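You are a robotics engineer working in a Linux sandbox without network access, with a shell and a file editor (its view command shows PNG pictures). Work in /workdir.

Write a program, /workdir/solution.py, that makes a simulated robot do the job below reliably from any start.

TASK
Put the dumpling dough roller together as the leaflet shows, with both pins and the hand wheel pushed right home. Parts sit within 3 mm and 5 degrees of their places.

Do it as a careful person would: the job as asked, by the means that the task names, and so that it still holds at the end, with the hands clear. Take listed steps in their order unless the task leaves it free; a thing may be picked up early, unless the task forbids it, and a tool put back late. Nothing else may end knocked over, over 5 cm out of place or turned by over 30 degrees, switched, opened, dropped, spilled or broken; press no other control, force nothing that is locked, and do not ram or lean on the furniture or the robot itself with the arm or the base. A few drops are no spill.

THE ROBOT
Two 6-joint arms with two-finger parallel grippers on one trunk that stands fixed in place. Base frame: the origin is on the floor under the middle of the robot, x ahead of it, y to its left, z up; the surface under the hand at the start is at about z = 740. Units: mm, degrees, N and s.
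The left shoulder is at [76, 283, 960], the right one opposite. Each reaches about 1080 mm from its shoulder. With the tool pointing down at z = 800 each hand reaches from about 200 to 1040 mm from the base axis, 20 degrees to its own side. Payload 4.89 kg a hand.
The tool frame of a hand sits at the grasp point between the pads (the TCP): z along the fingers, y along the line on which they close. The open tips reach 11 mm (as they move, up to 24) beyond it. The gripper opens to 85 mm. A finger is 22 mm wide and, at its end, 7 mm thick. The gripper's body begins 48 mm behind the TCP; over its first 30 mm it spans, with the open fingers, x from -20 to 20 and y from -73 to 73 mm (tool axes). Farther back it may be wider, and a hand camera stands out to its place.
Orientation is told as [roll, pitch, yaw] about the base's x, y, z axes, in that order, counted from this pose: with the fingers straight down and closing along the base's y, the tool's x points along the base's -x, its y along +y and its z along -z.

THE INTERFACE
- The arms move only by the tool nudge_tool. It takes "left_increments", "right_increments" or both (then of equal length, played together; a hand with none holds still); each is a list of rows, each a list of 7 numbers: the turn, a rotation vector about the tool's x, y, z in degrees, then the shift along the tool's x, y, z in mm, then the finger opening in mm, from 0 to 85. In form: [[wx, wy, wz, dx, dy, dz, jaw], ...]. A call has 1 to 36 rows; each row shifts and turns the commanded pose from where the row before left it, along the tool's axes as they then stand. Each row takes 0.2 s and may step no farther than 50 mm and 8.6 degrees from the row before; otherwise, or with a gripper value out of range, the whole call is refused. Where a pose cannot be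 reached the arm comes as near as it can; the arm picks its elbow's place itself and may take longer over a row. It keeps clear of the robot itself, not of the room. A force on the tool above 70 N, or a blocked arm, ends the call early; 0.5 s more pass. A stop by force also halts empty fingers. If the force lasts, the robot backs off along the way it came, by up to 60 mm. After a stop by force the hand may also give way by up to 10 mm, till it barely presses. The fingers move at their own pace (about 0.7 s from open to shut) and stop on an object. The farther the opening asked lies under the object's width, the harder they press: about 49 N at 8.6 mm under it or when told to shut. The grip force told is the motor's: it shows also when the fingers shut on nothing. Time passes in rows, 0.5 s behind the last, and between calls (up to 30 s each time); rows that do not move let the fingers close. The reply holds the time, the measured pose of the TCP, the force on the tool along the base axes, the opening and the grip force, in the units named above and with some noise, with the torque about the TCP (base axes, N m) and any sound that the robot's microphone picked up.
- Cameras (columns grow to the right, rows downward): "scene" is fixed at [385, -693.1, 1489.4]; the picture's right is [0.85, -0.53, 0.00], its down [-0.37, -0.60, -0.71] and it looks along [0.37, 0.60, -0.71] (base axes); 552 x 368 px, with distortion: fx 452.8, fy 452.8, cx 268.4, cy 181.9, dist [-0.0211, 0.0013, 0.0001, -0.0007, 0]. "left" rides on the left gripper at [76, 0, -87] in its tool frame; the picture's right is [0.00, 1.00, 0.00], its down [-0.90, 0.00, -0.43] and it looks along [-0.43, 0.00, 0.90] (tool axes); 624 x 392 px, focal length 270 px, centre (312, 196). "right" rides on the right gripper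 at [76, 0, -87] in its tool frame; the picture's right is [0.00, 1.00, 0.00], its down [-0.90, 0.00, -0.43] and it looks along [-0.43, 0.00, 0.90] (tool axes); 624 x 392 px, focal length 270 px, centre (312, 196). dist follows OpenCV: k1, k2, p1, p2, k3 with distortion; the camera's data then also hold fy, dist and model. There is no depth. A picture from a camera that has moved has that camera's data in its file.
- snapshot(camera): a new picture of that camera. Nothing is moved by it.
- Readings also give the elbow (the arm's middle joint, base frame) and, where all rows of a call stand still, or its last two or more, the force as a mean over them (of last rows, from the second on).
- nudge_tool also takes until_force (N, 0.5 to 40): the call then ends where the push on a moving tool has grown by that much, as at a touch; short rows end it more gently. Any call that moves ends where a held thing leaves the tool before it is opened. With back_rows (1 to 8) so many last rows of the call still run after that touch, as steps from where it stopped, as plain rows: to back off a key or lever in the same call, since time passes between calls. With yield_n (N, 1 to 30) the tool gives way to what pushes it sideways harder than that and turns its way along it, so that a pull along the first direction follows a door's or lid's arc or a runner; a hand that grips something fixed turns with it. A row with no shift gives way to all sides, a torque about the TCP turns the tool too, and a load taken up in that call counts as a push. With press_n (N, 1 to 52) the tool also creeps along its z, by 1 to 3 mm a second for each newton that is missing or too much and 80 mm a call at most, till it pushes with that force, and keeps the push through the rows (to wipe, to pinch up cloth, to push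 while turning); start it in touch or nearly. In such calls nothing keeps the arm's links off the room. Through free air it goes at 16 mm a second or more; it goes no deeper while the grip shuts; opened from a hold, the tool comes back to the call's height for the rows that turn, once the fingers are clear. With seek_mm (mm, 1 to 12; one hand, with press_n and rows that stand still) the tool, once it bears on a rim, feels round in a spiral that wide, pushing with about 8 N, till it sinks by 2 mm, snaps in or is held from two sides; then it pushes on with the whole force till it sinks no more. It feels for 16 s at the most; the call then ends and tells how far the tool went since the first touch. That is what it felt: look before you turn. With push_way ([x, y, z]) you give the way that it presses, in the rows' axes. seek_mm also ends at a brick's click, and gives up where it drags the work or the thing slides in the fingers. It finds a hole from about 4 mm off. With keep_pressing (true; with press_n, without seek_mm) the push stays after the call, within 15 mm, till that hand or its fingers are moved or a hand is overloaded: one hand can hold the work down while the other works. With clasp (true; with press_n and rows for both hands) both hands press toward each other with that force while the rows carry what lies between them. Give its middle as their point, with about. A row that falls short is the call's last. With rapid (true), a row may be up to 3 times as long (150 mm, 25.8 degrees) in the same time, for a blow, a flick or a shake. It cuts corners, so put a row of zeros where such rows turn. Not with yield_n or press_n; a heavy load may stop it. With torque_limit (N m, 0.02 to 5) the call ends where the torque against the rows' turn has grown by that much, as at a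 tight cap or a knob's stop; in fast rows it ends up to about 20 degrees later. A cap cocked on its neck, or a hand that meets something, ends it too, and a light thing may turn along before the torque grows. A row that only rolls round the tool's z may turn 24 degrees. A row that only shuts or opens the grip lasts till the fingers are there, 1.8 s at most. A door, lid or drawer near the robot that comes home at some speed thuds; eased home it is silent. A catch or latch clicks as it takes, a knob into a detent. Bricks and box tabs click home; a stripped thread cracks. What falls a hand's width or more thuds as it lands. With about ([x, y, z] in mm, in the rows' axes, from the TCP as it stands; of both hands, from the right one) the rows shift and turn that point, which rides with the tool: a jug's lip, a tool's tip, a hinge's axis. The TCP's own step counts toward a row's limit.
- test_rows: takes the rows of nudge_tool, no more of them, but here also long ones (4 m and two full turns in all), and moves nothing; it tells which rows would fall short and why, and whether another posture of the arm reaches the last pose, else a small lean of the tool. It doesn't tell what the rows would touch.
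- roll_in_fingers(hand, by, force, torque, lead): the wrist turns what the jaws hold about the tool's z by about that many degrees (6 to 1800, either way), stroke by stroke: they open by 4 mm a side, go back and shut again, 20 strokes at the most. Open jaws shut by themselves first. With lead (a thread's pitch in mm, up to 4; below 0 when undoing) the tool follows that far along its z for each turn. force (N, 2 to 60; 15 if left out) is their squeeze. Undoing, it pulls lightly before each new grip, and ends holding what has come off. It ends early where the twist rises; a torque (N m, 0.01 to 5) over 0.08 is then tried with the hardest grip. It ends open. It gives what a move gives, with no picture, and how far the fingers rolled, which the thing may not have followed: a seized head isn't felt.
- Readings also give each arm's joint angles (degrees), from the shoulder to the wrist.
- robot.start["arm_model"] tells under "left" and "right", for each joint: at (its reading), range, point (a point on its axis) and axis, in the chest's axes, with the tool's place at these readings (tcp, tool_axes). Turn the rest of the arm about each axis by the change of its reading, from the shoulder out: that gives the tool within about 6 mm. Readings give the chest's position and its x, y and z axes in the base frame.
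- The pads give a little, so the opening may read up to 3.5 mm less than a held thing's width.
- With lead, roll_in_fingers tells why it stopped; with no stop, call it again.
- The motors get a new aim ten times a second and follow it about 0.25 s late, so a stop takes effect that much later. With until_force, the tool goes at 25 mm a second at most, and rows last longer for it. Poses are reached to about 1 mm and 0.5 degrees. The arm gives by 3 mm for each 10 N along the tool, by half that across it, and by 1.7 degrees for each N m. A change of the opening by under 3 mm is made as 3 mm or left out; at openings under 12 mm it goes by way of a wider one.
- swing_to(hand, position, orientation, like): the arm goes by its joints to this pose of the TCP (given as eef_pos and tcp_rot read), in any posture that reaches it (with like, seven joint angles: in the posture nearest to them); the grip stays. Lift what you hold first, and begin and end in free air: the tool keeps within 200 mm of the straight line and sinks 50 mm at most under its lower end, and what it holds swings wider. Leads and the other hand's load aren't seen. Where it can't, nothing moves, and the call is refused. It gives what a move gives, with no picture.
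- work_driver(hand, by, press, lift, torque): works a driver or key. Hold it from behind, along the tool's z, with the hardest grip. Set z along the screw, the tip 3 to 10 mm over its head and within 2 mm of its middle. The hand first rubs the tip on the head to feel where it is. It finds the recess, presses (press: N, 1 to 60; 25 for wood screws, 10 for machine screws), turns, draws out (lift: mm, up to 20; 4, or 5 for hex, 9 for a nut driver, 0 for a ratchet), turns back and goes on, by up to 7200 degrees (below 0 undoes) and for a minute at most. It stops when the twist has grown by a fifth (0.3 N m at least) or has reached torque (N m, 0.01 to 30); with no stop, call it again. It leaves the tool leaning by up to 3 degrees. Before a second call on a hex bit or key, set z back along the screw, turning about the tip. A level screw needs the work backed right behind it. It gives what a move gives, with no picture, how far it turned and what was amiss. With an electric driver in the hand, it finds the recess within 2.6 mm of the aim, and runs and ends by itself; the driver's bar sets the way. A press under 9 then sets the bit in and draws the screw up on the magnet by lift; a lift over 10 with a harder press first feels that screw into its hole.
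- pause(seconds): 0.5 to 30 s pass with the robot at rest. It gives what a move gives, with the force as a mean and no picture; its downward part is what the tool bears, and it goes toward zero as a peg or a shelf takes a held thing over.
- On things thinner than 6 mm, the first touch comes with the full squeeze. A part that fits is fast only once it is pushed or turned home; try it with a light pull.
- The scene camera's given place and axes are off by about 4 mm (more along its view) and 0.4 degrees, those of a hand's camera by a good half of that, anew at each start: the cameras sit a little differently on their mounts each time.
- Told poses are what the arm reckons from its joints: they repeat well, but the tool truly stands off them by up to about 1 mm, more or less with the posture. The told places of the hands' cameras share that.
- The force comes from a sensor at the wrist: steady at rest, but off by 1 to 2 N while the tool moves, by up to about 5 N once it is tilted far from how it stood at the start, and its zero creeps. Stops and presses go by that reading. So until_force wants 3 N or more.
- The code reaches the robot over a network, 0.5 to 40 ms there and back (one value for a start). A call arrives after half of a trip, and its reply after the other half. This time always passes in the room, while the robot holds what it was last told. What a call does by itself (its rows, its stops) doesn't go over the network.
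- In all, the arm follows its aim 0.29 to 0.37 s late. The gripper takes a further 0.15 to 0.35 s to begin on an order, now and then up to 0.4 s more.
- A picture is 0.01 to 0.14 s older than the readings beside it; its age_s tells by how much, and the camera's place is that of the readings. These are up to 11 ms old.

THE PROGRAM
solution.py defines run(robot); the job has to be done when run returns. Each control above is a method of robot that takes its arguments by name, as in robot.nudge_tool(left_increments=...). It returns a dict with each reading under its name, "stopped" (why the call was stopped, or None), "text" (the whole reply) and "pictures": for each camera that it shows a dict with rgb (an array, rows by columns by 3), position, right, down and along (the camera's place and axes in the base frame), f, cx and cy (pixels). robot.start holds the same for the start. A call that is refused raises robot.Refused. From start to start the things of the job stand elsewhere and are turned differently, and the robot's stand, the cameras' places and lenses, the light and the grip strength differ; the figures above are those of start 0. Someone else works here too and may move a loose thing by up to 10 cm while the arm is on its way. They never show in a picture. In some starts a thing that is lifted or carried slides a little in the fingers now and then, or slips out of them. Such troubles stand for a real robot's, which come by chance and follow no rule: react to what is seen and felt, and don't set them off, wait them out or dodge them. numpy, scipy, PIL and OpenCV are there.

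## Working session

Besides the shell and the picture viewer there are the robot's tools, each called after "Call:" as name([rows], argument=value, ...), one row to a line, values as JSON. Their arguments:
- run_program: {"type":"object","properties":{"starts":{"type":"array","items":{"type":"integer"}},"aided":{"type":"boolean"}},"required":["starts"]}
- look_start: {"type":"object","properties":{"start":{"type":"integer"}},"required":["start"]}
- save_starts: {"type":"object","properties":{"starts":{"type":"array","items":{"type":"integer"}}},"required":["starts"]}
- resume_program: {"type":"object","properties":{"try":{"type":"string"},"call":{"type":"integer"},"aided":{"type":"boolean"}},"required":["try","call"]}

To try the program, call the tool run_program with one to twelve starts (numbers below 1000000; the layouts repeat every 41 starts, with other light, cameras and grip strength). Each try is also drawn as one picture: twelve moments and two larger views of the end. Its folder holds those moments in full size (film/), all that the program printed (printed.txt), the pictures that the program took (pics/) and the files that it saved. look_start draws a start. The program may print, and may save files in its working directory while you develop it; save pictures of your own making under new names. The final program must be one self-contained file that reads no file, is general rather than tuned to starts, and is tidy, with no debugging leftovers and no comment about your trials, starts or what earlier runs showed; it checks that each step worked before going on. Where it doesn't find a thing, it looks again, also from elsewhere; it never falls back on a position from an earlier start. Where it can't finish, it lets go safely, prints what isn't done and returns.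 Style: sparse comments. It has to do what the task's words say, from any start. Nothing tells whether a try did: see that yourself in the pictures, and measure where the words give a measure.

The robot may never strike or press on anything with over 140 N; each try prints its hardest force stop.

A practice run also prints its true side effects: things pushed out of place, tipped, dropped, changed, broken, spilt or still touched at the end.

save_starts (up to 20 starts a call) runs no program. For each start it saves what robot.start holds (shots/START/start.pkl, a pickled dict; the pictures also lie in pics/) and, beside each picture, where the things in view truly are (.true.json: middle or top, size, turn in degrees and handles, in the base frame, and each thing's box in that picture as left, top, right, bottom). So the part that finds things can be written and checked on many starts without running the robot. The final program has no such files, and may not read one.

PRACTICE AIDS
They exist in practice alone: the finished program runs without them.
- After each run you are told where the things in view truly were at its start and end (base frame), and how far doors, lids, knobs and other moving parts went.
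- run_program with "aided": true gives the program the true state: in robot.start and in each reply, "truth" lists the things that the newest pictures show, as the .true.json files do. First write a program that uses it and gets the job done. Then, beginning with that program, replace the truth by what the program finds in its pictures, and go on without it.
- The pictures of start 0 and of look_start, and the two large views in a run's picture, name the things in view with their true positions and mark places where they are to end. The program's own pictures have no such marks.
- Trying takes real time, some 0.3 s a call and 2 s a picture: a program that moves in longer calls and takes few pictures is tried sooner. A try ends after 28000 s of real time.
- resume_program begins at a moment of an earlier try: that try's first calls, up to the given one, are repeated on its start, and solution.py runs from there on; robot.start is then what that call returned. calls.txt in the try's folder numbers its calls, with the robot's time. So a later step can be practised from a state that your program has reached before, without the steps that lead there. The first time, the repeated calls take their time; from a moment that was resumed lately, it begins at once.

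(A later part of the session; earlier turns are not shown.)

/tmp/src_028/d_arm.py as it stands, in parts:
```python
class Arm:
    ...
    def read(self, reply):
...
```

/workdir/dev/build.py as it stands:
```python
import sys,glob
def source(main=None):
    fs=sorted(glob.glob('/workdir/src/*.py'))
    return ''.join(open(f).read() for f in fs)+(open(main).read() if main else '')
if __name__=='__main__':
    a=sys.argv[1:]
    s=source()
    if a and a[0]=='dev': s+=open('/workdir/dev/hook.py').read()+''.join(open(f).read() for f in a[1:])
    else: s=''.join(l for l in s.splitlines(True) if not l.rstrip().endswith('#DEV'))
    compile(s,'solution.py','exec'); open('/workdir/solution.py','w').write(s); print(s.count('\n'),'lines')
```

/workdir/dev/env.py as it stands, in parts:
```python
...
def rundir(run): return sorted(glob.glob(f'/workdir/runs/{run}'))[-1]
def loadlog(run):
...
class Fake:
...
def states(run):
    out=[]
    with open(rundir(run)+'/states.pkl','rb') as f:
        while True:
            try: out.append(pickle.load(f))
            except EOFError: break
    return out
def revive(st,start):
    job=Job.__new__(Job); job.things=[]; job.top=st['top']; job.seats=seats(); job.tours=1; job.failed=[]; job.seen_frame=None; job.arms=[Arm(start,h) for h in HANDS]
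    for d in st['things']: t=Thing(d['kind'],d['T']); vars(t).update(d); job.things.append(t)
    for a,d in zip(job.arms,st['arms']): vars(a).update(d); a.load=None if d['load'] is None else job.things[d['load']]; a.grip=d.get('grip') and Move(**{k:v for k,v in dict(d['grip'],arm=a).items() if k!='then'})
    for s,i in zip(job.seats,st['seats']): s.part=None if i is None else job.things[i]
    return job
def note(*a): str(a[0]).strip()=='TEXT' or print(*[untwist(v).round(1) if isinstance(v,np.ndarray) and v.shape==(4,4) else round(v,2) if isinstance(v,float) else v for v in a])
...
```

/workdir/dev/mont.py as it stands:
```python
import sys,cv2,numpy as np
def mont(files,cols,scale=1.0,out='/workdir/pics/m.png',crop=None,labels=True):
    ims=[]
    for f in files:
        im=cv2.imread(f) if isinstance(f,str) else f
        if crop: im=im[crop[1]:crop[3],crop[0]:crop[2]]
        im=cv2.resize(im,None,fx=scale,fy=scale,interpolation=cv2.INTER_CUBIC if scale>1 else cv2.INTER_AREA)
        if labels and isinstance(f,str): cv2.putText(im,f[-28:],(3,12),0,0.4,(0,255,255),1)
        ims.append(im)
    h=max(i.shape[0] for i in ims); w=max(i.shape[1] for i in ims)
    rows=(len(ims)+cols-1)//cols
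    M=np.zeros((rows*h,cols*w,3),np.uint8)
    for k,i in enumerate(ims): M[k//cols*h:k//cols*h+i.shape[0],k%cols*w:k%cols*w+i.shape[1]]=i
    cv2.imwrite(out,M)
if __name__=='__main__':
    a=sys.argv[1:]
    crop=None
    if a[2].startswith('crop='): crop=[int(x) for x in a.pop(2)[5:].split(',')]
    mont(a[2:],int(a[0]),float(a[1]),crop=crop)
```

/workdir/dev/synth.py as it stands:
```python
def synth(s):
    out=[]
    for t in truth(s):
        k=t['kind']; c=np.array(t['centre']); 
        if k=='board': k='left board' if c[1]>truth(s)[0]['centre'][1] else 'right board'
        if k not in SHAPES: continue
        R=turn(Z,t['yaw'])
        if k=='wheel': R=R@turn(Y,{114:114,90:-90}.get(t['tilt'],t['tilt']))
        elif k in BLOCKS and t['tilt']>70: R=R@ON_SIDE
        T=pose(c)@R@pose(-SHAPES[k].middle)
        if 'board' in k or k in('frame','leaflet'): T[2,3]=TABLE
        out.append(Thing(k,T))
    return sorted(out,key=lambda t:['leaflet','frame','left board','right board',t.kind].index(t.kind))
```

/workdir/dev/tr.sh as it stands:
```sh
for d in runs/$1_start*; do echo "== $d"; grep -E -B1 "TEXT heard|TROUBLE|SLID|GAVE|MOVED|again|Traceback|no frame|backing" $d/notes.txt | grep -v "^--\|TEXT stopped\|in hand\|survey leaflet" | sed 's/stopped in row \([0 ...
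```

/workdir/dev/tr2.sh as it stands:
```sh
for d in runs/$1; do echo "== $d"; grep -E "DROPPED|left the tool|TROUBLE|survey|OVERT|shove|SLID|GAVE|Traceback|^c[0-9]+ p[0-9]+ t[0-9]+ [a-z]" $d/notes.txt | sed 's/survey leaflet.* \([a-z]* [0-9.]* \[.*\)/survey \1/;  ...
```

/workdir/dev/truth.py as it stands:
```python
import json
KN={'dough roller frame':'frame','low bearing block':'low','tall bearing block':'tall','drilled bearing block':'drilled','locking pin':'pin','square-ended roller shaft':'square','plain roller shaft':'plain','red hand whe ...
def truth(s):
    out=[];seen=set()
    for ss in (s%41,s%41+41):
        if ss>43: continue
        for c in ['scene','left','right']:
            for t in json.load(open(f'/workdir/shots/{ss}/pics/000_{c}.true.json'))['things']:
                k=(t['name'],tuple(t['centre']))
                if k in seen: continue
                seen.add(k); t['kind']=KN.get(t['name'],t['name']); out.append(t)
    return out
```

Call:
resume_program(try="028_start19", call=91)

```text
start 19: the program ran to its end; ended at 687 s after 243 calls; force stops 0; side effects: none; picture: runs/031_start19/film.png
truly, at the start (base frame, mm): dough roller frame middle [763.0, 13.0, 813.0], turned -77.0 degrees; low bearing block middle [627.0, 415.0, 755.0], turned -90.0 degrees; tall bearing block middle [627.0, 340.0, 769.0], turned -90.0 degrees; drilled bearing block middle [627.0, 265.0, 762.0], turned -90.0 degrees; locking pin middle [648.0, -280.0, 767.0], turned -90.0 degrees; low bearing block middle [699.0, 280.0, 755.0], turned 123.0 degrees; tall bearing block middle [702.0, 340.0, 769.0], turned -90.0 degrees; drilled bearing block middle [846.0, 250.0, 762.0], turned -173.0 degrees; locking pin middle [620.0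, -418.0, 749.0], turned 92.0 degrees; square-ended roller shaft middle [780.0, 339.0, 776.0], turned -90.0 degrees; plain roller shaft middle [906.0, 368.0, 767.0], turned -5.0 degrees; red hand wheel middle [852.0, -319.0, 806.0], turned 7.0 degrees; flour tray middle [635.0, -175.0, 759.0], turned -90.0 degrees; yellow guard plate middle [745.0, -175.0, 806.0], turned -90.0 degrees; green outlet plate middle [835.0, -175.0, 806.0], turned -90.0 degrees; grey parts board middle [745.0, -240.0, 763.0], turned -90.0 degrees
truly, at the end (base frame, mm): dough roller frame middle [763.0, 13.0, 813.0], turned -77.0 degrees; low bearing block middle [627.0, 415.0, 755.0], turned -90.0 degrees; tall bearing block middle [627.0, 340.0, 769.0], turned -90.0 degrees; drilled bearing block middle [627.0, 265.0, 762.0], turned -90.0 degrees; locking pin middle [648.0, -280.0, 767.0], turned -90.0 degrees; low bearing block middle [699.0, 280.0, 755.0], turned 123.0 degrees; tall bearing block middle [702.0, 340.0, 769.0], turned -90.0 degrees; drilled bearing block middle [846.0, 250.0, 762.0], turned -173.0 degrees; locking pin middle [620.0, -418.0, 749.0], turned 92.0 degrees; square-ended roller shaft middle [780.0, 339.0, 776.0], turned -90.0 degrees; plain roller shaft middle [906.0, 368.0, 767.0], turned -5.0 degrees; red hand wheel middle [852.0, -319.0, 806.0], turned 7.0 degrees; flour tray middle [763.0, 12.0, 760.0], turned 103.0 degrees; yellow guard plate middle [745.0, -175.0, 806.0], turned -90.0 degrees; green outlet plate middle [835.0, -175.0, 806.0], turned -90.0 degrees
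Stopped: practice ends.
Not in place: low block on the gear side, low block on the wheel side, square-ended roller, tall block on the gear side, tall block on the wheel side, plain roller, drilled block on the gear side, drilled block on the wheel side, pin on the gear side, pin on the wheel side, green plate, yellow plate, hand wheel.
```

```bash
cd /workdir; cut -c1-150 runs/031_start19/notes.txt | tail -30
```

```text
c232 p53 t463   pick 0.64 0.65 [-0.5 -1.0 -0.6 -1.0 0.5 -0.1]
c236 p53 t470   lifted 1.00 [0.6 0.0 -0.8]
c236 p53 t470  flour tray 0.00 r1 r0 right short 0
c238 p53 t476 travel stopped stopped in row 29 (right hand): the held thing left the tool; the commanded pose is now the measured one [726.0 52.9 960.
c238 p53 t476 TROUBLE the arm was stopped on its way
c277 p69 t546 survey leaflet 0.81 frame 0.76 yellow 0.93 wheel 0.88 green 0.89 drilled 0.78 drilled 0.77 low 0.74 tall 0.73 tall 0.72 low 0.71 square 
c277 p69 t546 flour tray 0.55 r0 r0 right short 0 at [581.0 171.9 752.2] G [-11.0 0.0 16.5 0.0 180.0 0.0]
c281 p70 t559   pick 0.62 0.63 [-0.4 -0.1 -0.3 -0.7 -0.2 -0.3]
c285 p70 t566   lifted 1.00 [0.2 -0.3 -1.2]
c285 p70 t566  flour tray 0.00 r1 r0 right short 0
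c288 p70 t576   share 1.00
c289 p71 t576   in hand 0.57 [0.9 -0.0 1.1 -0.0] 0.58 [1.2 -1.4 -0.1 -0.0] 0.55 [0.8 -0.6 -0.0 -0.6]
c293 p71 t586   in 7.55 0 [0.2 0.2 1.8] [-0.3 -0.5 7.5 -0.1 -0.2 -0.1]
c294 p71 t593   felt 3.90 [-0.1 1.0 0.1] [0.7 -0.9 3.9 -0.0 -2.1 -0.0]
c297 p71 t603   posted [-367.1 0.0 98.4] [1.0 0.2 0.0]
c299 p73 t603   in hand 0.57 [-0.6 2.9 0.9 1.9] 0.46 [-0.7 3.0 0.6 1.9] 0.38 [-6.6 0.3 0.3 9.1] 0.45 [-0.9 2.6 0.6 2.5]
c302 p75 t608   in hand 0.55 [0.0 -0.7 0.1 2.3] 0.45 [0.0 -0.6 0.1 2.0] 0.36 [-10.3 -5.7 -0.4 13.8] 0.46 [-0.5 -0.4 0.0 2.3]
c306 p75 t624   in 2.18 0 [0.7 0.0 1.1] [0.6 0.3 2.2 0.0 -0.2 -0.0]
c308 p75 t627   in 2.42 0 [0.2 0.4 0.9] [0.4 -0.1 2.4 -0.3 0.2 -0.0]
c310 p75 t631   in 2.00 0 [0.3 0.3 1.1] [-0.3 -0.0 2.0 -0.1 -0.3 0.1]
c312 p75 t634   in 2.43 0 [0.6 0.5 0.7] [0.4 0.4 2.4 0.0 0.1 0.1]
c314 p75 t638   in 2.25 0 [0.4 0.0 0.7] [0.1 -0.9 2.2 0.0 -0.0 -0.0]
c316 p75 t640   in 5.96 0 [0.9 0.1 0.6] [-0.8 0.8 6.0 0.1 -0.1 -0.0]
c319 p77 t644   in hand 0.57 [-0.7 -0.0 0.3 2.1] 0.48 [-1.1 0.4 0.4 1.6] 0.48 [-1.1 0.3 0.4 1.8] 0.47 [-1.1 0.2 0.5 1.9]
c323 p77 t660   in 1.53 0 [0.2 0.2 0.3] [0.4 -0.5 1.5 -0.1 -0.3 -0.0]
c325 p77 t663   in 6.22 0 [0.9 -0.0 0.3] [1.1 -0.3 6.2 -0.0 0.3 0.1]
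c326 p77 t672   felt -0.60 [0.2 0.1 1.7] [0.2 -0.7 -0.6 -0.0 -2.4 -0.1]
c328 p77 t676   share 0.84
c330 p79 t676   seated [0.57] [0.3 -0.5 0.5 -0.7 0.0 -1.0]
c330 p79 t676 GAVE UP practice ends
```

```bash
cd /workdir && sh dev/tr2.sh 031_start19 150; grep -A1 -B3 "TROUBLE" runs/031_start19/notes.txt | cut -c1-170 | head -20; ls dev/worlds; tail -32 dev/dry.py
```

```text
== runs/031_start19
c129 p16 survey pin 0.93 ['tray']
c129 p16 TROUBLE the flour tray is not to be seen
c167 p32 survey tray 0.58 []
c167 p32 flour tray 12.47 l15 l12 l87 l0 left short None at [735.2 -28.7 795.2]
c186 p35 flour tray 8.55 l77 l10 l0 l0 left short None at [444.4 124.8 774.1]
c190 p36 TROUBLE the tray part is not where it was
c228 p52 survey tray 0.65 []
c228 p52 flour tray 0.55 r2 r0 right short 0 at [445.8 194.8 753.1]
c238 p53 travel stopped stopped in row 29 (right hand): the held thing left the tool; the commanded pose is now the measured one [726.0 52.9 960.0 -84
c238 p53 TROUBLE the arm was stopped on its way
c277 p69 survey tray 0.63 []
c277 p69 flour tray 0.55 r0 r0 right short 0 at [581.0 171.9 752.2]
c330 p79 GAVE UP practice ends
c129 p16 t262 survey leaflet 0.81 frame 0.76 yellow 0.93 wheel 0.88 green 0.89 drilled 0.78 drilled 0.77 low 0.74 tall 0.73 tall 0.72 low 0.71 square 0.78 plain 0.71 pin 
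c129 p16 t262 TROUBLE the flour tray is not to be seen
c167 p32 t333 survey leaflet 0.81 frame 0.76 yellow 0.93 wheel 0.88 green 0.89 drilled 0.78 drilled 0.77 low 0.74 tall 0.73 tall 0.72 low 0.71 square 0.78 plain 0.71 pin 
--
c186 p35 t377   lies [7.8 -0.6 -0.2 -0.8 0.3 0.8]
c186 p35 t377 flour tray 8.55 l77 l10 l0 l0 left short None at [444.4 124.8 774.1] G [-3.4 0.0 16.2 0.0 170.0 0.0]
c190 p36 t383   pick -0.04 0.58 [1.5 1.9 3.8 0.8 0.9 -0.2]
c190 p36 t383 TROUBLE the tray part is not where it was
c228 p52 t451   again tray 0.58 -0.33 5.31 4.79
--
c236 p53 t470   lifted 1.00 [0.6 0.0 -0.8]
c236 p53 t470  flour tray 0.00 r1 r0 right short 0
c238 p53 t476 travel stopped stopped in row 29 (right hand): the held thing left the tool; the commanded pose is now the measured one [726.0 52.9 960.0 -84.4 -158.5 0.0] 
c238 p53 t476 TROUBLE the arm was stopped on its way
c277 p69 t546 survey leaflet 0.81 frame 0.76 yellow 0.93 wheel 0.88 green 0.89 drilled 0.78 drilled 0.77 low 0.74 tall 0.73 tall 0.72 low 0.71 square 0.78 plain 0.71 pin 
0.pkl
1.pkl
10.pkl
11.pkl
12.pkl
13.pkl
14.pkl
15.pkl
17.pkl
2.pkl
21.pkl
23.pkl
3.pkl
34.pkl
35.pkl
36.pkl
39.pkl
4.pkl
5.pkl
6.pkl
7.pkl
9.pkl
        if seat.way[2]<-.5: part.T=s.frame.T@seat.fitting(inv(s.frame.T)@part.T)
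        s.true=part.T
        try: return Job.inspect(s,seat,watchers)
        finally: s.true=None
    def post(s,*a):
        ok=Job.post(s,*a)
        if not ok: LOG.append(f'{CUR[0]}: no eye')
        return ok
class Pose(np.ndarray):
    def __new__(c,a): return np.asarray(a).view(c)
    def __bool__(s): return True
def dry(s,first=0):
    global R,J
    R=Sim(); R.picking=R.part=None; R.seating=False; R.width=0; J=R.job=Dry(R); J.things,J.top=layout(s); LOG.clear(); t0=time.time()
    for t in J.things: t.score=.8
    globals().get('TWEAK',lambda J:0)(J)
    if first==0 or first==14: J.make_room()
    for k,seat in enumerate(J.seats):
        if first==14: break
        parts=[t for t in J.things if t.kind==seat.kind and not t.built]
        if not parts: LOG.append('unseen '+seat.kind); continue
        try:
            if k>=first: J.fill(seat)
        except Trouble as e: pass
        if not seat.part:
            p=next((a.load for a in J.arms if a.load),parts[0]); p.T=J.frame.T@seat.T; p.built=True
            for a in J.arms:
                a.load=None; a.aim=a.pose=shift(450,520*a.side,1060)@DOWN
    print(s,untwist(J.frame.T)[[0,1,5]].round(),f'{time.time()-t0:.0f}s','; '.join(dict.fromkeys(LOG)),flush=True)
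if __name__=='__main__' and sys.argv[0].endswith('dry.py'):
    first=[int(a[2:]) for a in sys.argv[1:] if a.startswith('-f')]
    for s in [int(a) for a in sys.argv[1:] if a.isdigit()]: dry(s,*first)
```

```bash
cd /workdir && python3 dev/build.py dev
```

```text
2120 lines
```

Call:
run_program(starts=[8,16,20,25,27,31,32,33,38,40])

```text
start 8: the program ran to its end; ended at 1405 s after 685 calls; force stops 0; side effects: none; picture: runs/032_start8/film.png
truly, at the start (base frame, mm): dough roller frame middle [688.0, -85.0, 813.0], turned -48.0 degrees; low bearing block middle [527.0, 315.0, 755.0], turned -90.0 degrees; tall bearing block middle [527.0, 240.0, 769.0], turned -90.0 degrees; drilled bearing block middle [527.0, 165.0, 762.0], turned -90.0 degrees; locking pin middle [440.0, -394.0, 751.0], turned 93.0 degrees; low bearing block middle [736.0, 374.0, 753.0], turned 49.0 degrees; tall bearing block middle [620.0, 198.0, 769.0], turned 78.0 degrees; drilled bearing block middle [753.0, 61.0, 755.0], turned -48.0 degrees; locking pin middle [549.0, -438.0, 767.0], turned -90.0 degrees; square-ended roller shaft middle [680.0, 239.0, 776.0], turned -90.0 degrees; plain roller shaft middle [760.0, 254.0, 776.0], turned -90.0 degrees; red hand wheel middle [730.0, -414.0, 806.0], turned -90.0 degrees; flour tray middle [578.0, -307.0, 759.0], turned 81.0 degrees; yellow guard plate middle [645.0, -275.0, 806.0], turned -90.0 degrees; green outlet plate middle [735.0, -275.0, 806.0], turned -90.0 degrees; grey parts board middle [645.0, -340.0, 763.0], turned -90.0 degrees
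truly, at the end (base frame, mm): dough roller frame middle [688.0, -85.0, 813.0], turned -48.0 degrees; tall bearing block middle [650.0, -43.0, 834.0], turned 132.0 degrees; drilled bearing block middle [651.0, -43.0, 871.0], turned 132.0 degrees; locking pin middle [719.0, -133.0, 874.0], turned -48.0 degrees; low bearing block middle [726.0, -127.0, 804.0], turned 132.0 degrees; tall bearing block middle [726.0, -127.0, 834.0], turned 132.0 degrees; drilled bearing block middle [726.0, -126.0, 871.0], turned -48.0 degrees; locking pin middle [643.0, -50.0, 874.0], turned -48.0 degrees; square-ended roller shaft middle [693.0, -90.0, 812.0], turned -48.0 degrees; plain roller shaft middle [685.0, -81.0, 856.0], turned -48.0 degrees; red hand wheel middle [758.0, -162.0, 811.0], turned -48.0 degrees; flour tray middle [688.0, -85.0, 760.0], turned 132.0 degrees; yellow guard plate middle [666.0, -105.0, 849.0], turned -48.0 degrees; green outlet plate middle [711.0, -65.0, 849.0], turned 132.0 degrees; grey parts board middle [645.0, -340.0, 763.0], turned -90.0 degrees
The dough roller is assembled.

start 16: the program ran to its end; ended at 809 s after 389 calls; force stops 0; side effects: roller idler on the floor; picture: runs/032_start16/film.png
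truly, at the start (base frame, mm): dough roller frame middle [797.0, -60.0, 813.0], turned -116.0 degrees; low bearing block middle [627.0, 315.0, 755.0], turned -90.0 degrees; tall bearing block middle [627.0, 240.0, 769.0], turned -90.0 degrees; drilled bearing block middle [682.0, 158.0, 762.0], turned 1.0 degrees; locking pin middle [650.0, -396.0, 767.0], turned -92.0 degrees; low bearing block middle [706.0, 348.0, 755.0], turned -60.0 degrees; tall bearing block middle [702.0, 240.0, 769.0], turned -90.0 degrees; drilled bearing block middle [856.0, 144.0, 762.0], turned -138.0 degrees; locking pin middle [648.0, -454.0, 767.0], turned -92.0 degrees; square-ended roller shaft middle [780.0, 239.0, 776.0], turned -90.0 degrees; plain roller shaft middle [899.0, 297.0, 768.0], turned 100.0 degrees; red hand wheel middle [830.0, -435.0, 806.0], turned -92.0 degrees; flour tray middle [640.0, -290.0, 759.0], turned -92.0 degrees; yellow guard plate middle [750.0, -294.0, 806.0], turned -92.0 degrees; green outlet plate middle [840.0, -296.0, 806.0], turned -92.0 degrees; grey parts board middle [748.0, -359.0, 763.0], turned -92.0 degrees
truly, at the end (base frame, mm): dough roller frame middle [797.0, -60.0, 813.0], turned -116.0 degrees; low bearing block middle [773.0, -110.0, 804.0], turned -115.0 degrees; tall bearing block middle [822.0, -9.0, 834.0], turned 64.0 degrees; drilled bearing block middle [682.0, 158.0, 762.0], turned 1.0 degrees; locking pin middle [650.0, -396.0, 767.0], turned -92.0 degrees; low bearing block middle [821.0, -9.0, 804.0], turned 64.0 degrees; tall bearing block middle [773.0, -110.0, 834.0], turned 64.0 degrees; drilled bearing block middle [856.0, 144.0, 762.0], turned -138.0 degrees; locking pin middle [648.0, -454.0, 767.0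], turned -92.0 degrees; square-ended roller shaft middle [793.0, -68.0, 812.0], turned -116.0 degrees; red hand wheel middle [830.0, -435.0, 806.0], turned -92.0 degrees; flour tray middle [797.0, -60.0, 760.0], turned 64.0 degrees; yellow guard plate middle [750.0, -294.0, 806.0], turned -92.0 degrees; green outlet plate middle [840.0, -296.0, 806.0], turned -92.0 degrees
Stopped: the plain roller is not to be seen.
Not in place: plain roller, drilled block on the gear side, drilled block on the wheel side, pin on the gear side, pin on the wheel side, green plate, yellow plate, hand wheel.

start 20: the program ran to its end; ended at 831 s after 412 calls; force stops 0; side effects: none; picture: runs/032_start20/film.png
truly, at the start (base frame, mm): dough roller frame middle [833.0, -14.0, 813.0], turned -74.0 degrees; low bearing block middle [677.0, 365.0, 755.0], turned -90.0 degrees; tall bearing block middle [677.0, 290.0, 769.0], turned -90.0 degrees; drilled bearing block middle [677.0, 215.0, 762.0], turned -90.0 degrees; locking pin middle [704.0, -339.0, 767.0], turned -88.0 degrees; low bearing block middle [812.0, 435.0, 752.0], turned -133.0 degrees; tall bearing block middle [772.0, 275.0, 769.0], turned -93.0 degrees; drilled bearing block middle [921.0, 145.0, 759.0], turned -22.0 degrees; locking pin middle [706.0, -397.0, 767.0], turned -88.0 degrees; square-ended roller shaft middle [830.0, 289.0, 776.0], turned -90.0 degrees; plain roller shaft middle [910.0, 304.0, 776.0], turned -90.0 degrees; red hand wheel middle [844.0, -370.0, 806.0], turned -22.0 degrees; flour tray middle [651.0, -266.0, 759.0], turned 148.0 degrees; yellow guard plate middle [797.0, -231.0, 806.0], turned -88.0 degrees; green outlet plate middle [887.0, -229.0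, 806.0], turned -88.0 degrees; grey parts board middle [795.0, 290.0, 758.0], turned -90.0 degrees
truly, at the end (base frame, mm): dough roller frame middle [833.0, -14.0, 813.0], turned -74.0 degrees; tall bearing block middle [849.0, -68.0, 834.0], turned 106.0 degrees; drilled bearing block middle [848.0, -68.0, 871.0], turned 106.0 degrees; locking pin middle [839.0, -70.0, 874.0], turned -74.0 degrees; square-ended roller shaft middle [836.0, -23.0, 812.0], turned -74.0 degrees; plain roller shaft middle [832.0, -9.0, 856.0], turned -74.0 degrees; red hand wheel middle [861.0, -116.0, 811.0], turned -74.0 degrees; flour tray middle [833.0, -15.0, 760.0], turned -74.0 degrees; yellow guard plate middle [804.0, -22.0, 849.0], turned -74.0 degrees; green outlet plate middle [862.0, -6.0, 849.0], turned -74.0 degrees
The dough roller is assembled.

start 25: the program ran to its end; ended at 815 s after 389 calls; force stops 0; side effects: none; picture: runs/032_start25/film.png
truly, at the start (base frame, mm): dough roller frame middle [749.0, -43.0, 813.0], turned -57.0 degrees; low bearing block middle [577.0, 365.0, 755.0], turned -90.0 degrees; tall bearing block middle [577.0, 290.0, 769.0], turned -90.0 degrees; drilled bearing block middle [577.0, 215.0, 762.0], turned -90.0 degrees; locking pin middle [517.0, -390.0, 753.0], turned 164.0 degrees; low bearing block middle [652.0, 365.0, 755.0], turned -90.0 degrees; tall bearing block middle [755.0, 423.0, 766.0], turned -10.0 degrees; drilled bearing block middle [823.0, 101.0, 755.0], turned -139.0 degrees; locking pin middle [598.0, -429.0, 767.0], turned -90.0 degrees; square-ended roller shaft middle [730.0, 289.0, 776.0], turned -90.0 degrees; plain roller shaft middle [844.0, 326.0, 768.0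], turned -123.0 degrees; red hand wheel middle [780.0, -408.0, 806.0], turned -91.0 degrees; flour tray middle [534.0, -273.0, 758.0], turned 0.0 degrees; yellow guard plate middle [698.0, -267.0, 806.0], turned -91.0 degrees; green outlet plate middle [788.0, -269.0, 806.0], turned -91.0 degrees; grey parts board middle [695.0, 290.0, 758.0], turned -90.0 degrees
truly, at the end (base frame, mm): dough roller frame middle [749.0, -43.0, 813.0], turned -57.0 degrees; locking pin middle [771.0, -94.0, 874.0], turned -142.0 degrees; low bearing block middle [780.0, -89.0, 804.0], turned -56.0 degrees; tall bearing block middle [779.0, -90.0, 834.0], turned -57.0 degrees; drilled bearing block middle [780.0, -89.0, 871.0], turned -57.0 degrees; square-ended roller shaft middle [753.0, -50.0, 812.0], turned -57.0 degrees; plain roller shaft middle [746.0, -38.0, 856.0], turned -57.0 degrees; red hand wheel middle [806.0, -130.0, 811.0], turned -57.0 degrees; flour tray middle [749.0, -43.0, 760.0], turned 124.0 degrees; yellow guard plate middle [724.0, -60.0, 849.0], turned -57.0 degrees; green outlet plate middle [774.0, -26.0, 849.0], turned -57.0 degrees; grey parts board middle [697.0, -332.0, 763.0], turned -91.0 degrees
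The dough roller is assembled.

start 27: the program ran to its end; ended at 960 s after 519 calls; force stops 0; side effects: none; picture: runs/032_start27/film.png
truly, at the start (base frame, mm): dough roller frame middle [745.0, -50.0, 813.0], turned -90.0 degrees; low bearing block middle [627.0, 315.0, 755.0], turned -90.0 degrees; tall bearing block middle [627.0, 240.0, 769.0], turned -90.0 degrees; drilled bearing block middle [583.0, 160.0, 760.0], turned 104.0 degrees; locking pin middle [648.0, -380.0, 767.0], turned -90.0 degrees; low bearing block middle [698.0, 362.0, 755.0], turned -30.0 degrees; tall bearing block middle [725.0, 279.0, 769.0], turned 27.0 degrees; drilled bearing block middle [879.0, -11.0, 755.0], turned 84.0 degrees; locking pin middle [648.0, -438.0, 767.0], turned -90.0 degrees; square-ended roller shaft middle [780.0, 239.0, 776.0], turned -90.0 degrees; plain roller shaft middle [1006.0, 228.0, 761.0], turned 63.0 degrees; red hand wheel middle [798.0, -439.0, 806.0], turned -88.0 degrees; flour tray middle [635.0, -275.0, 759.0], turned -90.0 degrees; yellow guard plate middle [745.0, -275.0, 806.0], turned -90.0 degrees; green outlet plate middle [835.0, -275.0, 806.0], turned -90.0 degrees; grey parts board middle [745.0, -340.0, 763.0], turned -90.0 degrees
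truly, at the end (base frame, mm): dough roller frame middle [745.0, -50.0, 813.0], turned -90.0 degrees; low bearing block middle [745.0, -107.0, 804.0], turned -90.0 degrees; tall bearing block middle [745.0, -106.0, 834.0], turned 90.0 degrees; drilled bearing block middle [745.0, 6.0, 871.0], turned 90.0 degrees; locking pin middle [735.0, 6.0, 874.0], turned -90.0 degrees; tall bearing block middle [745.0, 6.0, 834.0], turned -90.0 degrees; drilled bearing block middle [745.0, -106.0, 871.0], turned 90.0 degrees; locking pin middle [735.0, -107.0, 874.0], turned -90.0 degrees; square-ended roller shaft middle [745.0, -58.0, 812.0], turned -90.0 degrees; plain roller shaft middle [745.0, -44.0, 856.0], turned -90.0 degrees; red hand wheel middle [744.0, -154.0, 811.0], turned -90.0 degrees; flour tray middle [745.0, -50.0, 760.0], turned 89.0 degrees; yellow guard plate middle [715.0, -51.0, 849.0], turned 90.0 degrees; green outlet plate middle [775.0, -50.0, 849.0], turned -90.0 degrees
The dough roller is assembled.

start 31: the program ran to its end; ended at 753 s after 359 calls; force stops 0; side effects: none; picture: runs/032_start31/film.png
truly, at the start (base frame, mm): dough roller frame middle [731.0, -140.0, 813.0], turned 91.0 degrees; low bearing block middle [577.0, 265.0, 755.0], turned -90.0 degrees; tall bearing block middle [577.0, 190.0, 769.0], turned -90.0 degrees; drilled bearing block middle [577.0, 115.0, 762.0], turned -90.0 degrees; locking pin middle [598.0, -430.0, 767.0], turned -90.0 degrees; low bearing block middle [672.0, 203.0, 755.0], turned 22.0 degrees; tall bearing block middle [692.0, 323.0, 767.0], turned 131.0 degrees; drilled bearing block middle [809.0, 102.0, 762.0], turned -92.0 degrees; locking pin middle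 [557.0, -620.0, 749.0], turned -106.0 degrees; square-ended roller shaft middle [730.0, 189.0, 776.0], turned -90.0 degrees; plain roller shaft middle [869.0, 173.0, 766.0], turned 4.0 degrees; red hand wheel middle [858.0, -402.0, 806.0], turned 18.0 degrees; flour tray middle [619.0, -350.0, 759.0], turned 108.0 degrees; yellow guard plate middle [695.0, -325.0, 806.0], turned -90.0 degrees; green outlet plate middle [785.0, -325.0, 806.0], turned -90.0 degrees; grey parts board middle [695.0, -390.0, 763.0], turned -90.0 degrees
truly, at the end (base frame, mm): dough roller frame middle [731.0, -140.0, 813.0], turned 91.0 degrees; tall bearing block middle [732.0, -196.0, 834.0], turned 91.0 degrees; drilled bearing block middle [732.0, -196.0, 871.0], turned 91.0 degrees; locking pin middle [740.0, -85.0, 874.0], turned 91.0 degrees; low bearing block middle [731.0, -84.0, 804.0], turned -89.0 degrees; tall bearing block middle [730.0, -84.0, 834.0], turned 91.0 degrees; drilled bearing block middle [731.0, -84.0, 871.0], turned 91.0 degrees; locking pin middle [742.0, -196.0, 874.0], turned -90.0 degrees; square-ended roller shaft middle [731.0, -133.0, 812.0], turned 91.0 degrees; plain roller shaft middle [731.0, -146.0, 856.0], turned 91.0 degrees; red hand wheel middle [730.0, -37.0, 811.0], turned 91.0 degrees; flour tray middle [732.0, -140.0, 760.0], turned 91.0 degrees; yellow guard plate middle [761.0, -140.0, 849.0], turned -89.0 degrees; green outlet plate middle [701.0, -141.0, 849.0], turned 91.0 degrees; grey parts board middle [695.0, -390.0, 763.0], turned -90.0 degrees
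The dough roller is assembled.

start 32: the program ran to its end; ended at 1040 s after 551 calls; force stops 0; side effects: none; picture: runs/032_start32/film.png
truly, at the start (base frame, mm): dough roller frame middle [750.0, -51.0, 813.0], turned 107.0 degrees; low bearing block middle [577.0, 315.0, 755.0], turned -90.0 degrees; tall bearing block middle [577.0, 240.0, 769.0], turned -90.0 degrees; drilled bearing block middle [577.0, 165.0, 762.0], turned -90.0 degrees; locking pin middle [598.0, -380.0, 767.0], turned -90.0 degrees; low bearing block middle [672.0, 218.0, 755.0], turned -25.0 degrees; tall bearing block middle [687.0, 387.0, 762.0], turned 60.0 degrees; drilled bearing block middle [804.0, 77.0, 755.0], turned -10.0 degrees; locking pin middle [598.0, -438.0, 767.0], turned -90.0 degrees; square-ended roller shaft middle [730.0, 239.0, 776.0], turned -90.0 degrees; plain roller shaft middle [810.0, 254.0, 776.0], turned -90.0 degrees; red hand wheel middle [780.0, -414.0, 806.0], turned -90.0 degrees; flour tray middle [472.0, -284.0, 752.0], turned -31.0 degrees; yellow guard plate middle [695.0, -275.0, 806.0], turned -90.0 degrees; green outlet plate middle [785.0, -275.0, 806.0], turned -90.0 degrees; grey parts board middle [695.0, 240.0, 758.0], turned -90.0 degrees
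truly, at the end (base frame, mm): dough roller frame middle [750.0, -51.0, 813.0], turned 107.0 degrees; low bearing block middle [734.0, 3.0, 804.0], turned 106.0 degrees; tall bearing block middle [767.0, -105.0, 834.0], turned -74.0 degrees; drilled bearing block middle [766.0, -105.0, 871.0], turned 107.0 degrees; locking pin middle [743.0, 5.0, 874.0], turned 106.0 degrees; tall bearing block middle [734.0, 3.0, 834.0], turned 107.0 degrees; drilled bearing block middle [734.0, 3.0, 871.0], turned -74.0 degrees; locking pin middle [776.0, -102.0, 874.0], turned 106.0 degrees; square-ended roller shaft middle [747.0, -42.0, 812.0], turned 107.0 degrees; plain roller shaft middle [752.0, -56.0, 856.0], turned 107.0 degrees; red hand wheel middle [499.0, -81.0, 796.0], turned -148.0 degrees; flour tray middle [750.0, -51.0, 760.0], turned 107.0 degrees; yellow guard plate middle [779.0, -42.0, 849.0], turned -74.0 degrees; green outlet plate middle [721.0, -59.0, 849.0], turned 107.0 degrees; grey parts board middle [695.0, -340.0, 763.0], turned -90.0 degrees
Stopped: the hand wheel does not stay in its place.
Not in place: hand wheel.

start 33: the program ran to its end; ended at 852 s after 448 calls; force stops 0; side effects: none; picture: runs/032_start33/film.png
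truly, at the start (base frame, mm): dough roller frame middle [805.0, -23.0, 813.0], turned -88.0 degrees; low bearing block middle [677.0, 365.0, 755.0], turned -90.0 degrees; tall bearing block middle [677.0, 290.0, 769.0], turned -90.0 degrees; drilled bearing block middle [677.0, 215.0, 762.0], turned -90.0 degrees; locking pin middle [686.0, -338.0, 767.0], turned -97.0 degrees; low bearing block middle [810.0, 427.0, 752.0], turned -100.0 degrees; tall bearing block middle [762.0, 329.0, 769.0], turned -39.0 degrees; drilled bearing block middle [926.0, -85.0, 755.0], turned 115.0 degrees; locking pin middle [608.0, -469.0, 749.0], turned 47.0 degrees; square-ended roller shaft middle [830.0, 289.0, 776.0], turned -90.0 degrees; plain roller shaft middle [910.0, 304.0, 776.0], turned -90.0 degrees; red hand wheel middle [866.0, -427.0, 806.0], turned -7.0 degrees; flour tray middle [628.0, -226.0, 758.0], turned -1.0 degrees; yellow guard plate middle [794.0, -245.0, 806.0], turned -97.0 degrees; green outlet plate middle [884.0, -256.0, 806.0], turned -97.0 degrees; grey parts board middle [795.0, 290.0, 758.0], turned -90.0 degrees
truly, at the end (base frame, mm): dough roller frame middle [805.0, -22.0, 813.0], turned -89.0 degrees; tall bearing block middle [803.0, 34.0, 834.0], turned -89.0 degrees; drilled bearing block middle [803.0, 34.0, 871.0], turned -89.0 degrees; locking pin middle [794.0, 33.0, 874.0], turned -88.0 degrees; low bearing block middle [806.0, -78.0, 804.0], turned -89.0 degrees; tall bearing block middle [806.0, -79.0, 834.0], turned 91.0 degrees; drilled bearing block middle [806.0, -78.0, 871.0], turned 91.0 degrees; locking pin middle [797.0, -79.0, 874.0], turned -88.0 degrees; square-ended roller shaft middle [805.0, -30.0, 812.0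], turned -89.0 degrees; plain roller shaft middle [805.0, -16.0, 856.0], turned -89.0 degrees; red hand wheel middle [807.0, -126.0, 811.0], turned -89.0 degrees; flour tray middle [806.0, -22.0, 760.0], turned -89.0 degrees; yellow guard plate middle [775.0, -22.0, 849.0], turned 91.0 degrees; green outlet plate middle [835.0, -22.0, 849.0], turned -89.0 degrees
The dough roller is assembled.

start 38: the program ran to its end; ended at 1102 s after 555 calls; force stops 0; side effects: none; picture: runs/032_start38/film.png
truly, at the start (base frame, mm): dough roller frame middle [743.0, 12.0, 813.0], turned 160.0 degrees; low bearing block middle [577.0, 365.0, 755.0], turned -90.0 degrees; tall bearing block middle [577.0, 290.0, 769.0], turned -90.0 degrees; drilled bearing block middle [577.0, 215.0, 762.0], turned -90.0 degrees; locking pin middle [592.0, -363.0, 767.0], turned -93.0 degrees; low bearing block middle [654.0, 271.0, 755.0], turned -168.0 degrees; tall bearing block middle [692.0, 425.0, 767.0], turned 125.0 degrees; drilled bearing block middle [827.0, 171.0, 762.0], turned 126.0 degrees; locking pin middle [589.0, -421.0, 767.0], turned -93.0 degrees; square-ended roller shaft middle [730.0, 289.0, 776.0], turned -90.0 degrees; plain roller shaft middle [859.0, 284.0, 767.0], turned -18.0 degrees; red hand wheel middle [772.0, -407.0, 806.0], turned -93.0 degrees; flour tray middle [555.0, -274.0, 759.0], turned 120.0 degrees; yellow guard plate middle [695.0, -263.0, 806.0], turned -93.0 degrees; green outlet plate middle [785.0, -269.0, 806.0], turned -93.0 degrees; grey parts board middle [695.0, 290.0, 758.0], turned -90.0 degrees
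truly, at the end (base frame, mm): dough roller frame middle [743.0, 12.0, 813.0], turned 160.0 degrees; tall bearing block middle [796.0, -7.0, 834.0], turned 160.0 degrees; drilled bearing block middle [690.0, 30.0, 871.0], turned -20.0 degrees; locking pin middle [799.0, 2.0, 874.0], turned 160.0 degrees; low bearing block middle [690.0, 31.0, 804.0], turned -20.0 degrees; tall bearing block middle [690.0, 31.0, 834.0], turned -20.0 degrees; drilled bearing block middle [796.0, -8.0, 871.0], turned 160.0 degrees; locking pin middle [693.0, 40.0, 874.0], turned 161.0 degrees; square-ended roller shaft middle [735.0, 15.0, 812.0], turned 160.0 degrees; plain roller shaft middle [749.0, 10.0, 856.0], turned 160.0 degrees; red hand wheel middle [645.0, 48.0, 811.0], turned 160.0 degrees; flour tray middle [742.0, 12.0, 760.0], turned 160.0 degrees; yellow guard plate middle [753.0, 40.0, 849.0], turned -20.0 degrees; green outlet plate middle [733.0, -17.0, 849.0], turned -20.0 degrees; grey parts board middle [691.0, -328.0, 763.0], turned -93.0 degrees
The dough roller is assembled.

start 40: the program ran to its end; ended at 961 s after 468 calls; force stops 0; side effects: none; picture: runs/032_start40/film.png
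truly, at the start (base frame, mm): dough roller frame middle [697.0, 38.0, 813.0], turned -90.0 degrees; low bearing block middle [577.0, 415.0, 755.0], turned -90.0 degrees; tall bearing block middle [577.0, 340.0, 769.0], turned -90.0 degrees; drilled bearing block middle [577.0, 265.0, 762.0], turned -90.0 degrees; locking pin middle [599.0, -287.0, 767.0], turned -90.0 degrees; low bearing block middle [765.0, 483.0, 752.0], turned 125.0 degrees; tall bearing block middle [658.0, 504.0, 753.0], turned -49.0 degrees; drilled bearing block middle [816.0, 26.0, 755.0], turned -4.0 degrees; locking pin middle [543.0, -465.0, 749.0], turned 87.0 degrees; square-ended roller shaft middle [730.0, 339.0, 776.0], turned -90.0 degrees; plain roller shaft middle [810.0, 354.0, 776.0], turned -90.0 degrees; red hand wheel middle [804.0, -344.0, 806.0], turned -103.0 degrees; flour tray middle [551.0, -203.0, 759.0], turned 35.0 degrees; yellow guard plate middle [695.0, -182.0, 806.0], turned -90.0 degrees; green outlet plate middle [785.0, -181.0, 806.0], turned -90.0 degrees; grey parts board middle [695.0, -247.0, 763.0], turned -90.0 degrees
truly, at the end (base frame, mm): dough roller frame middle [697.0, 38.0, 813.0], turned -90.0 degrees; tall bearing block middle [697.0, 94.0, 834.0], turned -90.0 degrees; drilled bearing block middle [697.0, -17.0, 871.0], turned 90.0 degrees; locking pin middle [687.0, 95.0, 874.0], turned -90.0 degrees; low bearing block middle [696.0, -18.0, 804.0], turned 90.0 degrees; tall bearing block middle [696.0, -18.0, 834.0], turned -90.0 degrees; drilled bearing block middle [696.0, 95.0, 871.0], turned 90.0 degrees; locking pin middle [687.0, -17.0, 874.0], turned -90.0 degrees; square-ended roller shaft middle [697.0, 30.0, 812.0],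 turned -90.0 degrees; plain roller shaft middle [697.0, 44.0, 856.0], turned -90.0 degrees; red hand wheel middle [696.0, -66.0, 811.0], turned -90.0 degrees; flour tray middle [697.0, 38.0, 760.0], turned -90.0 degrees; yellow guard plate middle [667.0, 38.0, 849.0], turned 90.0 degrees; green outlet plate middle [726.0, 38.0, 849.0], turned -90.0 degrees; grey parts board middle [695.0, 340.0, 758.0], turned -90.0 degrees
The dough roller is assembled.
```

```bash
cd /workdir; sh dev/tr.sh 032 140; sh dev/tr2.sh 032_start32 150 | tail -32 | uniq -f2 | head -24
```

```text
== runs/032_start16
p23 t206   pick 0.75 0.74 [-0.6 -0.7 -0.2 -1.7 -0.2 0.1]
p23 t213   TEXT heard: thud
p35 t372   pick -0.06 0.69 [-0.0 0.7 0.0 0.0 -0.0 0.0]
p35 t372 TROUBLE the plain part is not where it was
p51 t441   again plain 0.69 -0.11 14.57 10.66
p51 t441 TROUBLE the plain roller is not to be seen
p67 t514 TROUBLE the plain roller is not to be seen
p83 t584 TROUBLE the plain roller is not to be seen
p99 t656 TROUBLE the plain roller is not to be seen
p115 t728 TROUBLE the plain roller is not to be seen
p131 t799 TROUBLE the plain roller is not to be seen
p131 t799 GAVE UP the plain roller is not to be seen
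== runs/032_start20
p39 t395   closed 12.50 24.80 [-0.2 -0.1 0.1 0.0 0.3 0.1] [-0.2 0.1 0.3]
p39 t398 TROUBLE the grip missed
p55 t466   again drilled 0.71 0.03 19.62 6.87
p55 t466   again pin 0.98 0.88 4.04 7.14
== runs/032_start25
p17 t110   pick -0.09 0.65 [-0.0 0.4 0.0 -0.0 0.0 -0.4]
p17 t110 TROUBLE the tray part is not where it was
p33 t181   again tray 0.65 -0.09 4.39 11.86
== runs/032_start27
p100 t714   in 97.34 0 [-0.3 0.3 1.7] [0.6 1.8 97.3 0.1 0.1 0.1]
p100 t715 TROUBLE the green plate does not go in
== runs/032_start31
== runs/032_start32
p38 t409   pick 0.02 0.79 [0.0 -1.7 0.2 0.1 -0.0 -0.1]
p38 t409 TROUBLE the drilled part is not where it was
p54 t479   again drilled 0.79 -0.04 24.68 12.60
p100 t862   SLID [12.2 0.0 1.9 0.0 -7.8 0.0]
p126 t976   SLID [12.9 -0.0 -0.8 -0.0 -12.6 -0.0]
p139 t1033   pick 0.93 0.81 [-0.2 0.6 -0.0 -11.7 0.1 0.0]
p139 t1033 GAVE UP the hand wheel does not stay in its place
== runs/032_start33
== runs/032_start38
p17 t116  flour tray 0.00 l0 l0 left short 0
p17 t122   TEXT heard: thud
p17 t122 travel stopped r24: LEFT [711.6 -31.7 959.5 -40.9 -175.1 0.2] [0.8 0.3 -0.5]
p17 t122 TROUBLE the arm was stopped on its way
p55 t471  drilled block on the gear side 0.50 l0 l0 left short 4
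p55 t474   TEXT heard: thud
p55 t474 travel stopped r11: LEFT [618.5 193.3 985.8 13.5 -179.2 -0.1] [-0.2 0.6 0.3]
p55 t474 TROUBLE the arm was stopped on its way
p84 t724   share 0.89
p85 t724   no frame 0.49
p85 t724 TROUBLE the frame is not where it was
p93 t787   share 0.89
p94 t787   no frame 0.46
p94 t787 TROUBLE the frame is not where it was
p103 t850   SLID [-4.0 0.0 3.7 0.0 7.6 0.0]
p115 t948   SLID [0.6 -0.0 5.2 -0.0 -0.5 0.0]
== runs/032_start40
p20 t194  low block on the gear side 2.00 l1 l0 left short 16
p20 t197   TEXT heard: thud
p20 t197 travel stopped r11: LEFT [609.5 375.6 965.6 -0.4 179.1 0.8] [-0.3 -0.3 -0.3]
p20 t197 TROUBLE the arm was stopped on its way
p67 t665 travel stopped r7: LEFT [502.9 -458.2 955.9 -15.6 -175.0 -0.4] [-0.3 -0.2 0.3]
p67 t665 TROUBLE the arm was stopped on its way
== runs/032_start8
p99 t825   in 23.14 8 [1.5 0.6 -1.4] [23.1 -1.2 -0.6 0.1 0.3 -0.1]
p99 t827 TROUBLE the hand wheel does not go in
p99 t827   backing out left
p133 t987   in 26.30 11 [2.1 -0.3 -1.6] [26.3 -1.4 0.5 -0.5 -0.1 -0.2]
p133 t988 TROUBLE the hand wheel does not go in
p148 t1110   SLID [-12.7 -0.0 -0.2 -0.0 3.1 0.1]
p154 t1169   SLID [-11.3 0.0 0.8 -0.0 12.1 0.1]
p161 t1227   SLID [-9.1 -0.0 0.5 0.0 8.0 0.1]
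p166 t1286   SLID [17.1 0.0 3.4 -0.1 -8.0 0.1]
c439 p105 hand wheel 1.38 l13 l0 left short 8 at [521.4 -78.2 798.6]
c442 p106 hand wheel 1.37 l12 l0 left short 8 at [521.3 -77.7 798.3]
c445 p107 hand wheel 1.38 l13 l0 left short 8 at [521.2 -78.2 798.2]
c448 p108 hand wheel 1.37 l12 l0 left short 8 at [521.2 -77.9 798.0]
c451 p109 hand wheel 1.38 l13 l0 left short 8 at [521.3 -78.3 797.9]
c454 p110 hand wheel 1.37 l12 l0 left short 8 at [521.1 -77.9 797.8]
c457 p111 hand wheel 1.38 l13 l0 left short 8 at [521.5 -78.3 797.8]
c460 p112 hand wheel 1.37 l12 l0 left short 8 at [521.2 -77.8 797.8]
c463 p113 hand wheel 1.38 l13 l0 left short 8 at [521.4 -78.3 797.9]
c466 p114 hand wheel 1.37 l12 l0 left short 8 at [521.1 -77.9 797.7]
c469 p115 hand wheel 1.38 l13 l0 left short 8 at [521.5 -78.4 797.7]
c472 p116 hand wheel 1.37 l12 l0 left short 8 at [521.3 -77.9 797.7]
c475 p117 hand wheel 1.38 l13 l0 left short 8 at [521.6 -78.1 797.7]
c478 p118 hand wheel 1.37 l12 l0 left short 8 at [521.4 -77.8 797.7]
c481 p119 hand wheel 1.39 l13 l0 left short 8 at [521.5 -78.3 797.7]
c484 p120 hand wheel 1.37 l12 l0 left short 8 at [521.3 -77.7 797.6]
c487 p121 hand wheel 1.38 l13 l0 left short 8 at [521.6 -78.3 797.7]
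c490 p122 hand wheel 1.37 l12 l0 left short 8 at [521.4 -77.9 797.7]
c493 p123 hand wheel 1.39 l14 l0 left short 8 at [521.4 -77.9 797.8]
c506 p126   SLID [12.9 -0.0 -0.8 -0.0 -12.6 -0.0]
c516 p128 hand wheel 1.36 l11 l0 left short 8 at [517.0 -71.1 799.6]
c519 p129 hand wheel 1.37 l12 l0 left short 8 at [517.0 -70.7 799.3]
c522 p130 hand wheel 1.37 l12 l0 left short 8 at [517.2 -70.8 798.9]
c525 p131 hand wheel 1.38 l13 l0 left short 8 at [517.4 -71.1 798.7]
```

```bash
cd /workdir && grep -n "" runs/032_start16/notes.txt | sed -n 1,32p | cut -d: -f2- | cut -c1-150 | grep -v "share\|in hand"; cat > /tmp/v16.py <<'E'
exec(open('/workdir/dev/env.py').read())
run='032_start16'; d=rundir(run)
L=loadlog(run); fs=[p['file'] for n,k,r in L[1:] for p in r['pictures'].values()]
ims=[cv2.imread(d+'/pics/000_scene.png')]+[cv2.imread(fs[k-1]) for k in (2,20,21,22,23)]
mont([cv2.resize(i,(624,392)) for i in ims],2)
job=revive(states(run)[0],Fake(L[0][2]))
for t in job.things:
    if t.kind in('plain','square','left board','leaflet'): note(t.kind,t.T)
print(job.top.round().tolist()[::3])
E
python3 /tmp/v16.py
```

```text
c38 p16 t66 survey leaflet 0.81 frame 0.70 yellow 0.92 green 0.90 wheel 0.74 low 0.74 drilled 0.74 low 0.73 drilled 0.73 tall 0.73 tall 0.70 plain 0.6
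c38 p16 t66 awkward [0.6 0.2 0.9 0.0 0.0 0.0 0.0 1.3]
c38 p16 t66 flour tray 0.55 r2 r0 right short 0 at [639.5 -290.3 759.6] G [-11.0 0.0 16.5 0.0 180.0 0.0]
c42 p17 t103   pick 0.67 0.68 [0.5 -0.1 0.3 0.9 -1.1 -0.0]
c46 p17 t110   lifted 1.10 [-0.3 0.3 -1.8]
c46 p17 t110  flour tray 0.00 r0 r0 right short 0
c54 p18 t132   in 0.83 0 [1.3 -0.4 0.6] [0.3 0.6 0.8 -0.1 -0.2 -0.1]
c57 p19 t135   seated [0.69] [-0.5 0.6 0.3 0.8 0.2 0.1]
c57 p19 t135 low block on the gear side 2.65 l1 l0 left short 16 at [705.8 348.8 755.1] G [0.0 0.0 22.5 127.3 127.3 -0.0]
c63 p20 t153   pick 0.77 0.73 [1.3 0.5 -0.2 0.7 0.3 0.2]
c67 p20 t160   lifted 0.60 [-0.2 -0.8 -1.6]
c67 p20 t160  low block on the gear side 2.05 l1 l0 left short 16
c72 p21 t171   in 90.71 16 [0.4 0.3 0.8] [0.3 0.6 90.7 0.1 0.0 0.1]
c73 p21 t183   felt 10.80 [0.4 0.2 -0.7] [-0.3 -0.7 10.8 0.5 0.8 -0.5]
c78 p21 t195   posted [91.8 158.9 49.2] [-0.4 -0.9 0.0]
c79 p22 t195   seated [0.63, 0.66, 0.63, 0.12] [1.1 -0.2 -0.6 0.1 -0.4 0.0]
c79 p22 t195 low block on the wheel side 3.16 l2 l0 left short 20 at [626.6 315.9 755.4] G [0.0 0.0 19.5 127.3 127.3 -0.0]
c83 p23 t206   pick 0.75 0.74 [-0.6 -0.7 -0.2 -1.7 -0.2 0.1]
c87 p23 t213   TEXT heard: thud
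c87 p23 t213   lifted 0.60 [0.2 -0.3 -1.6]
c87 p23 t213  low block on the wheel side 3.01 l1 l0 left short 20
c93 p24 t228   in 19.90 20 [0.3 0.1 -0.5] [0.4 -0.1 19.9 0.2 0.1 -0.1]
c97 p24 t238   posted [-103.9 -180.0 120.0] [-0.4 -0.9 0.0]
leaflet [1027.3  -47.5  740.    -0.    -0.   -88.2]
left board [745.  241.2 740.   -0.    0.  -90. ]
plain [898.2 304.2 767.9  -0.4  -0.2  99.7]
square [779.9 249.1 775.9   4.3  -3.8 -89.4]
[[320.0, 640.0], [412.0, -772.0], [1112.0, -760.0], [1124.0, 476.0], [332.0, 672.0]]
```

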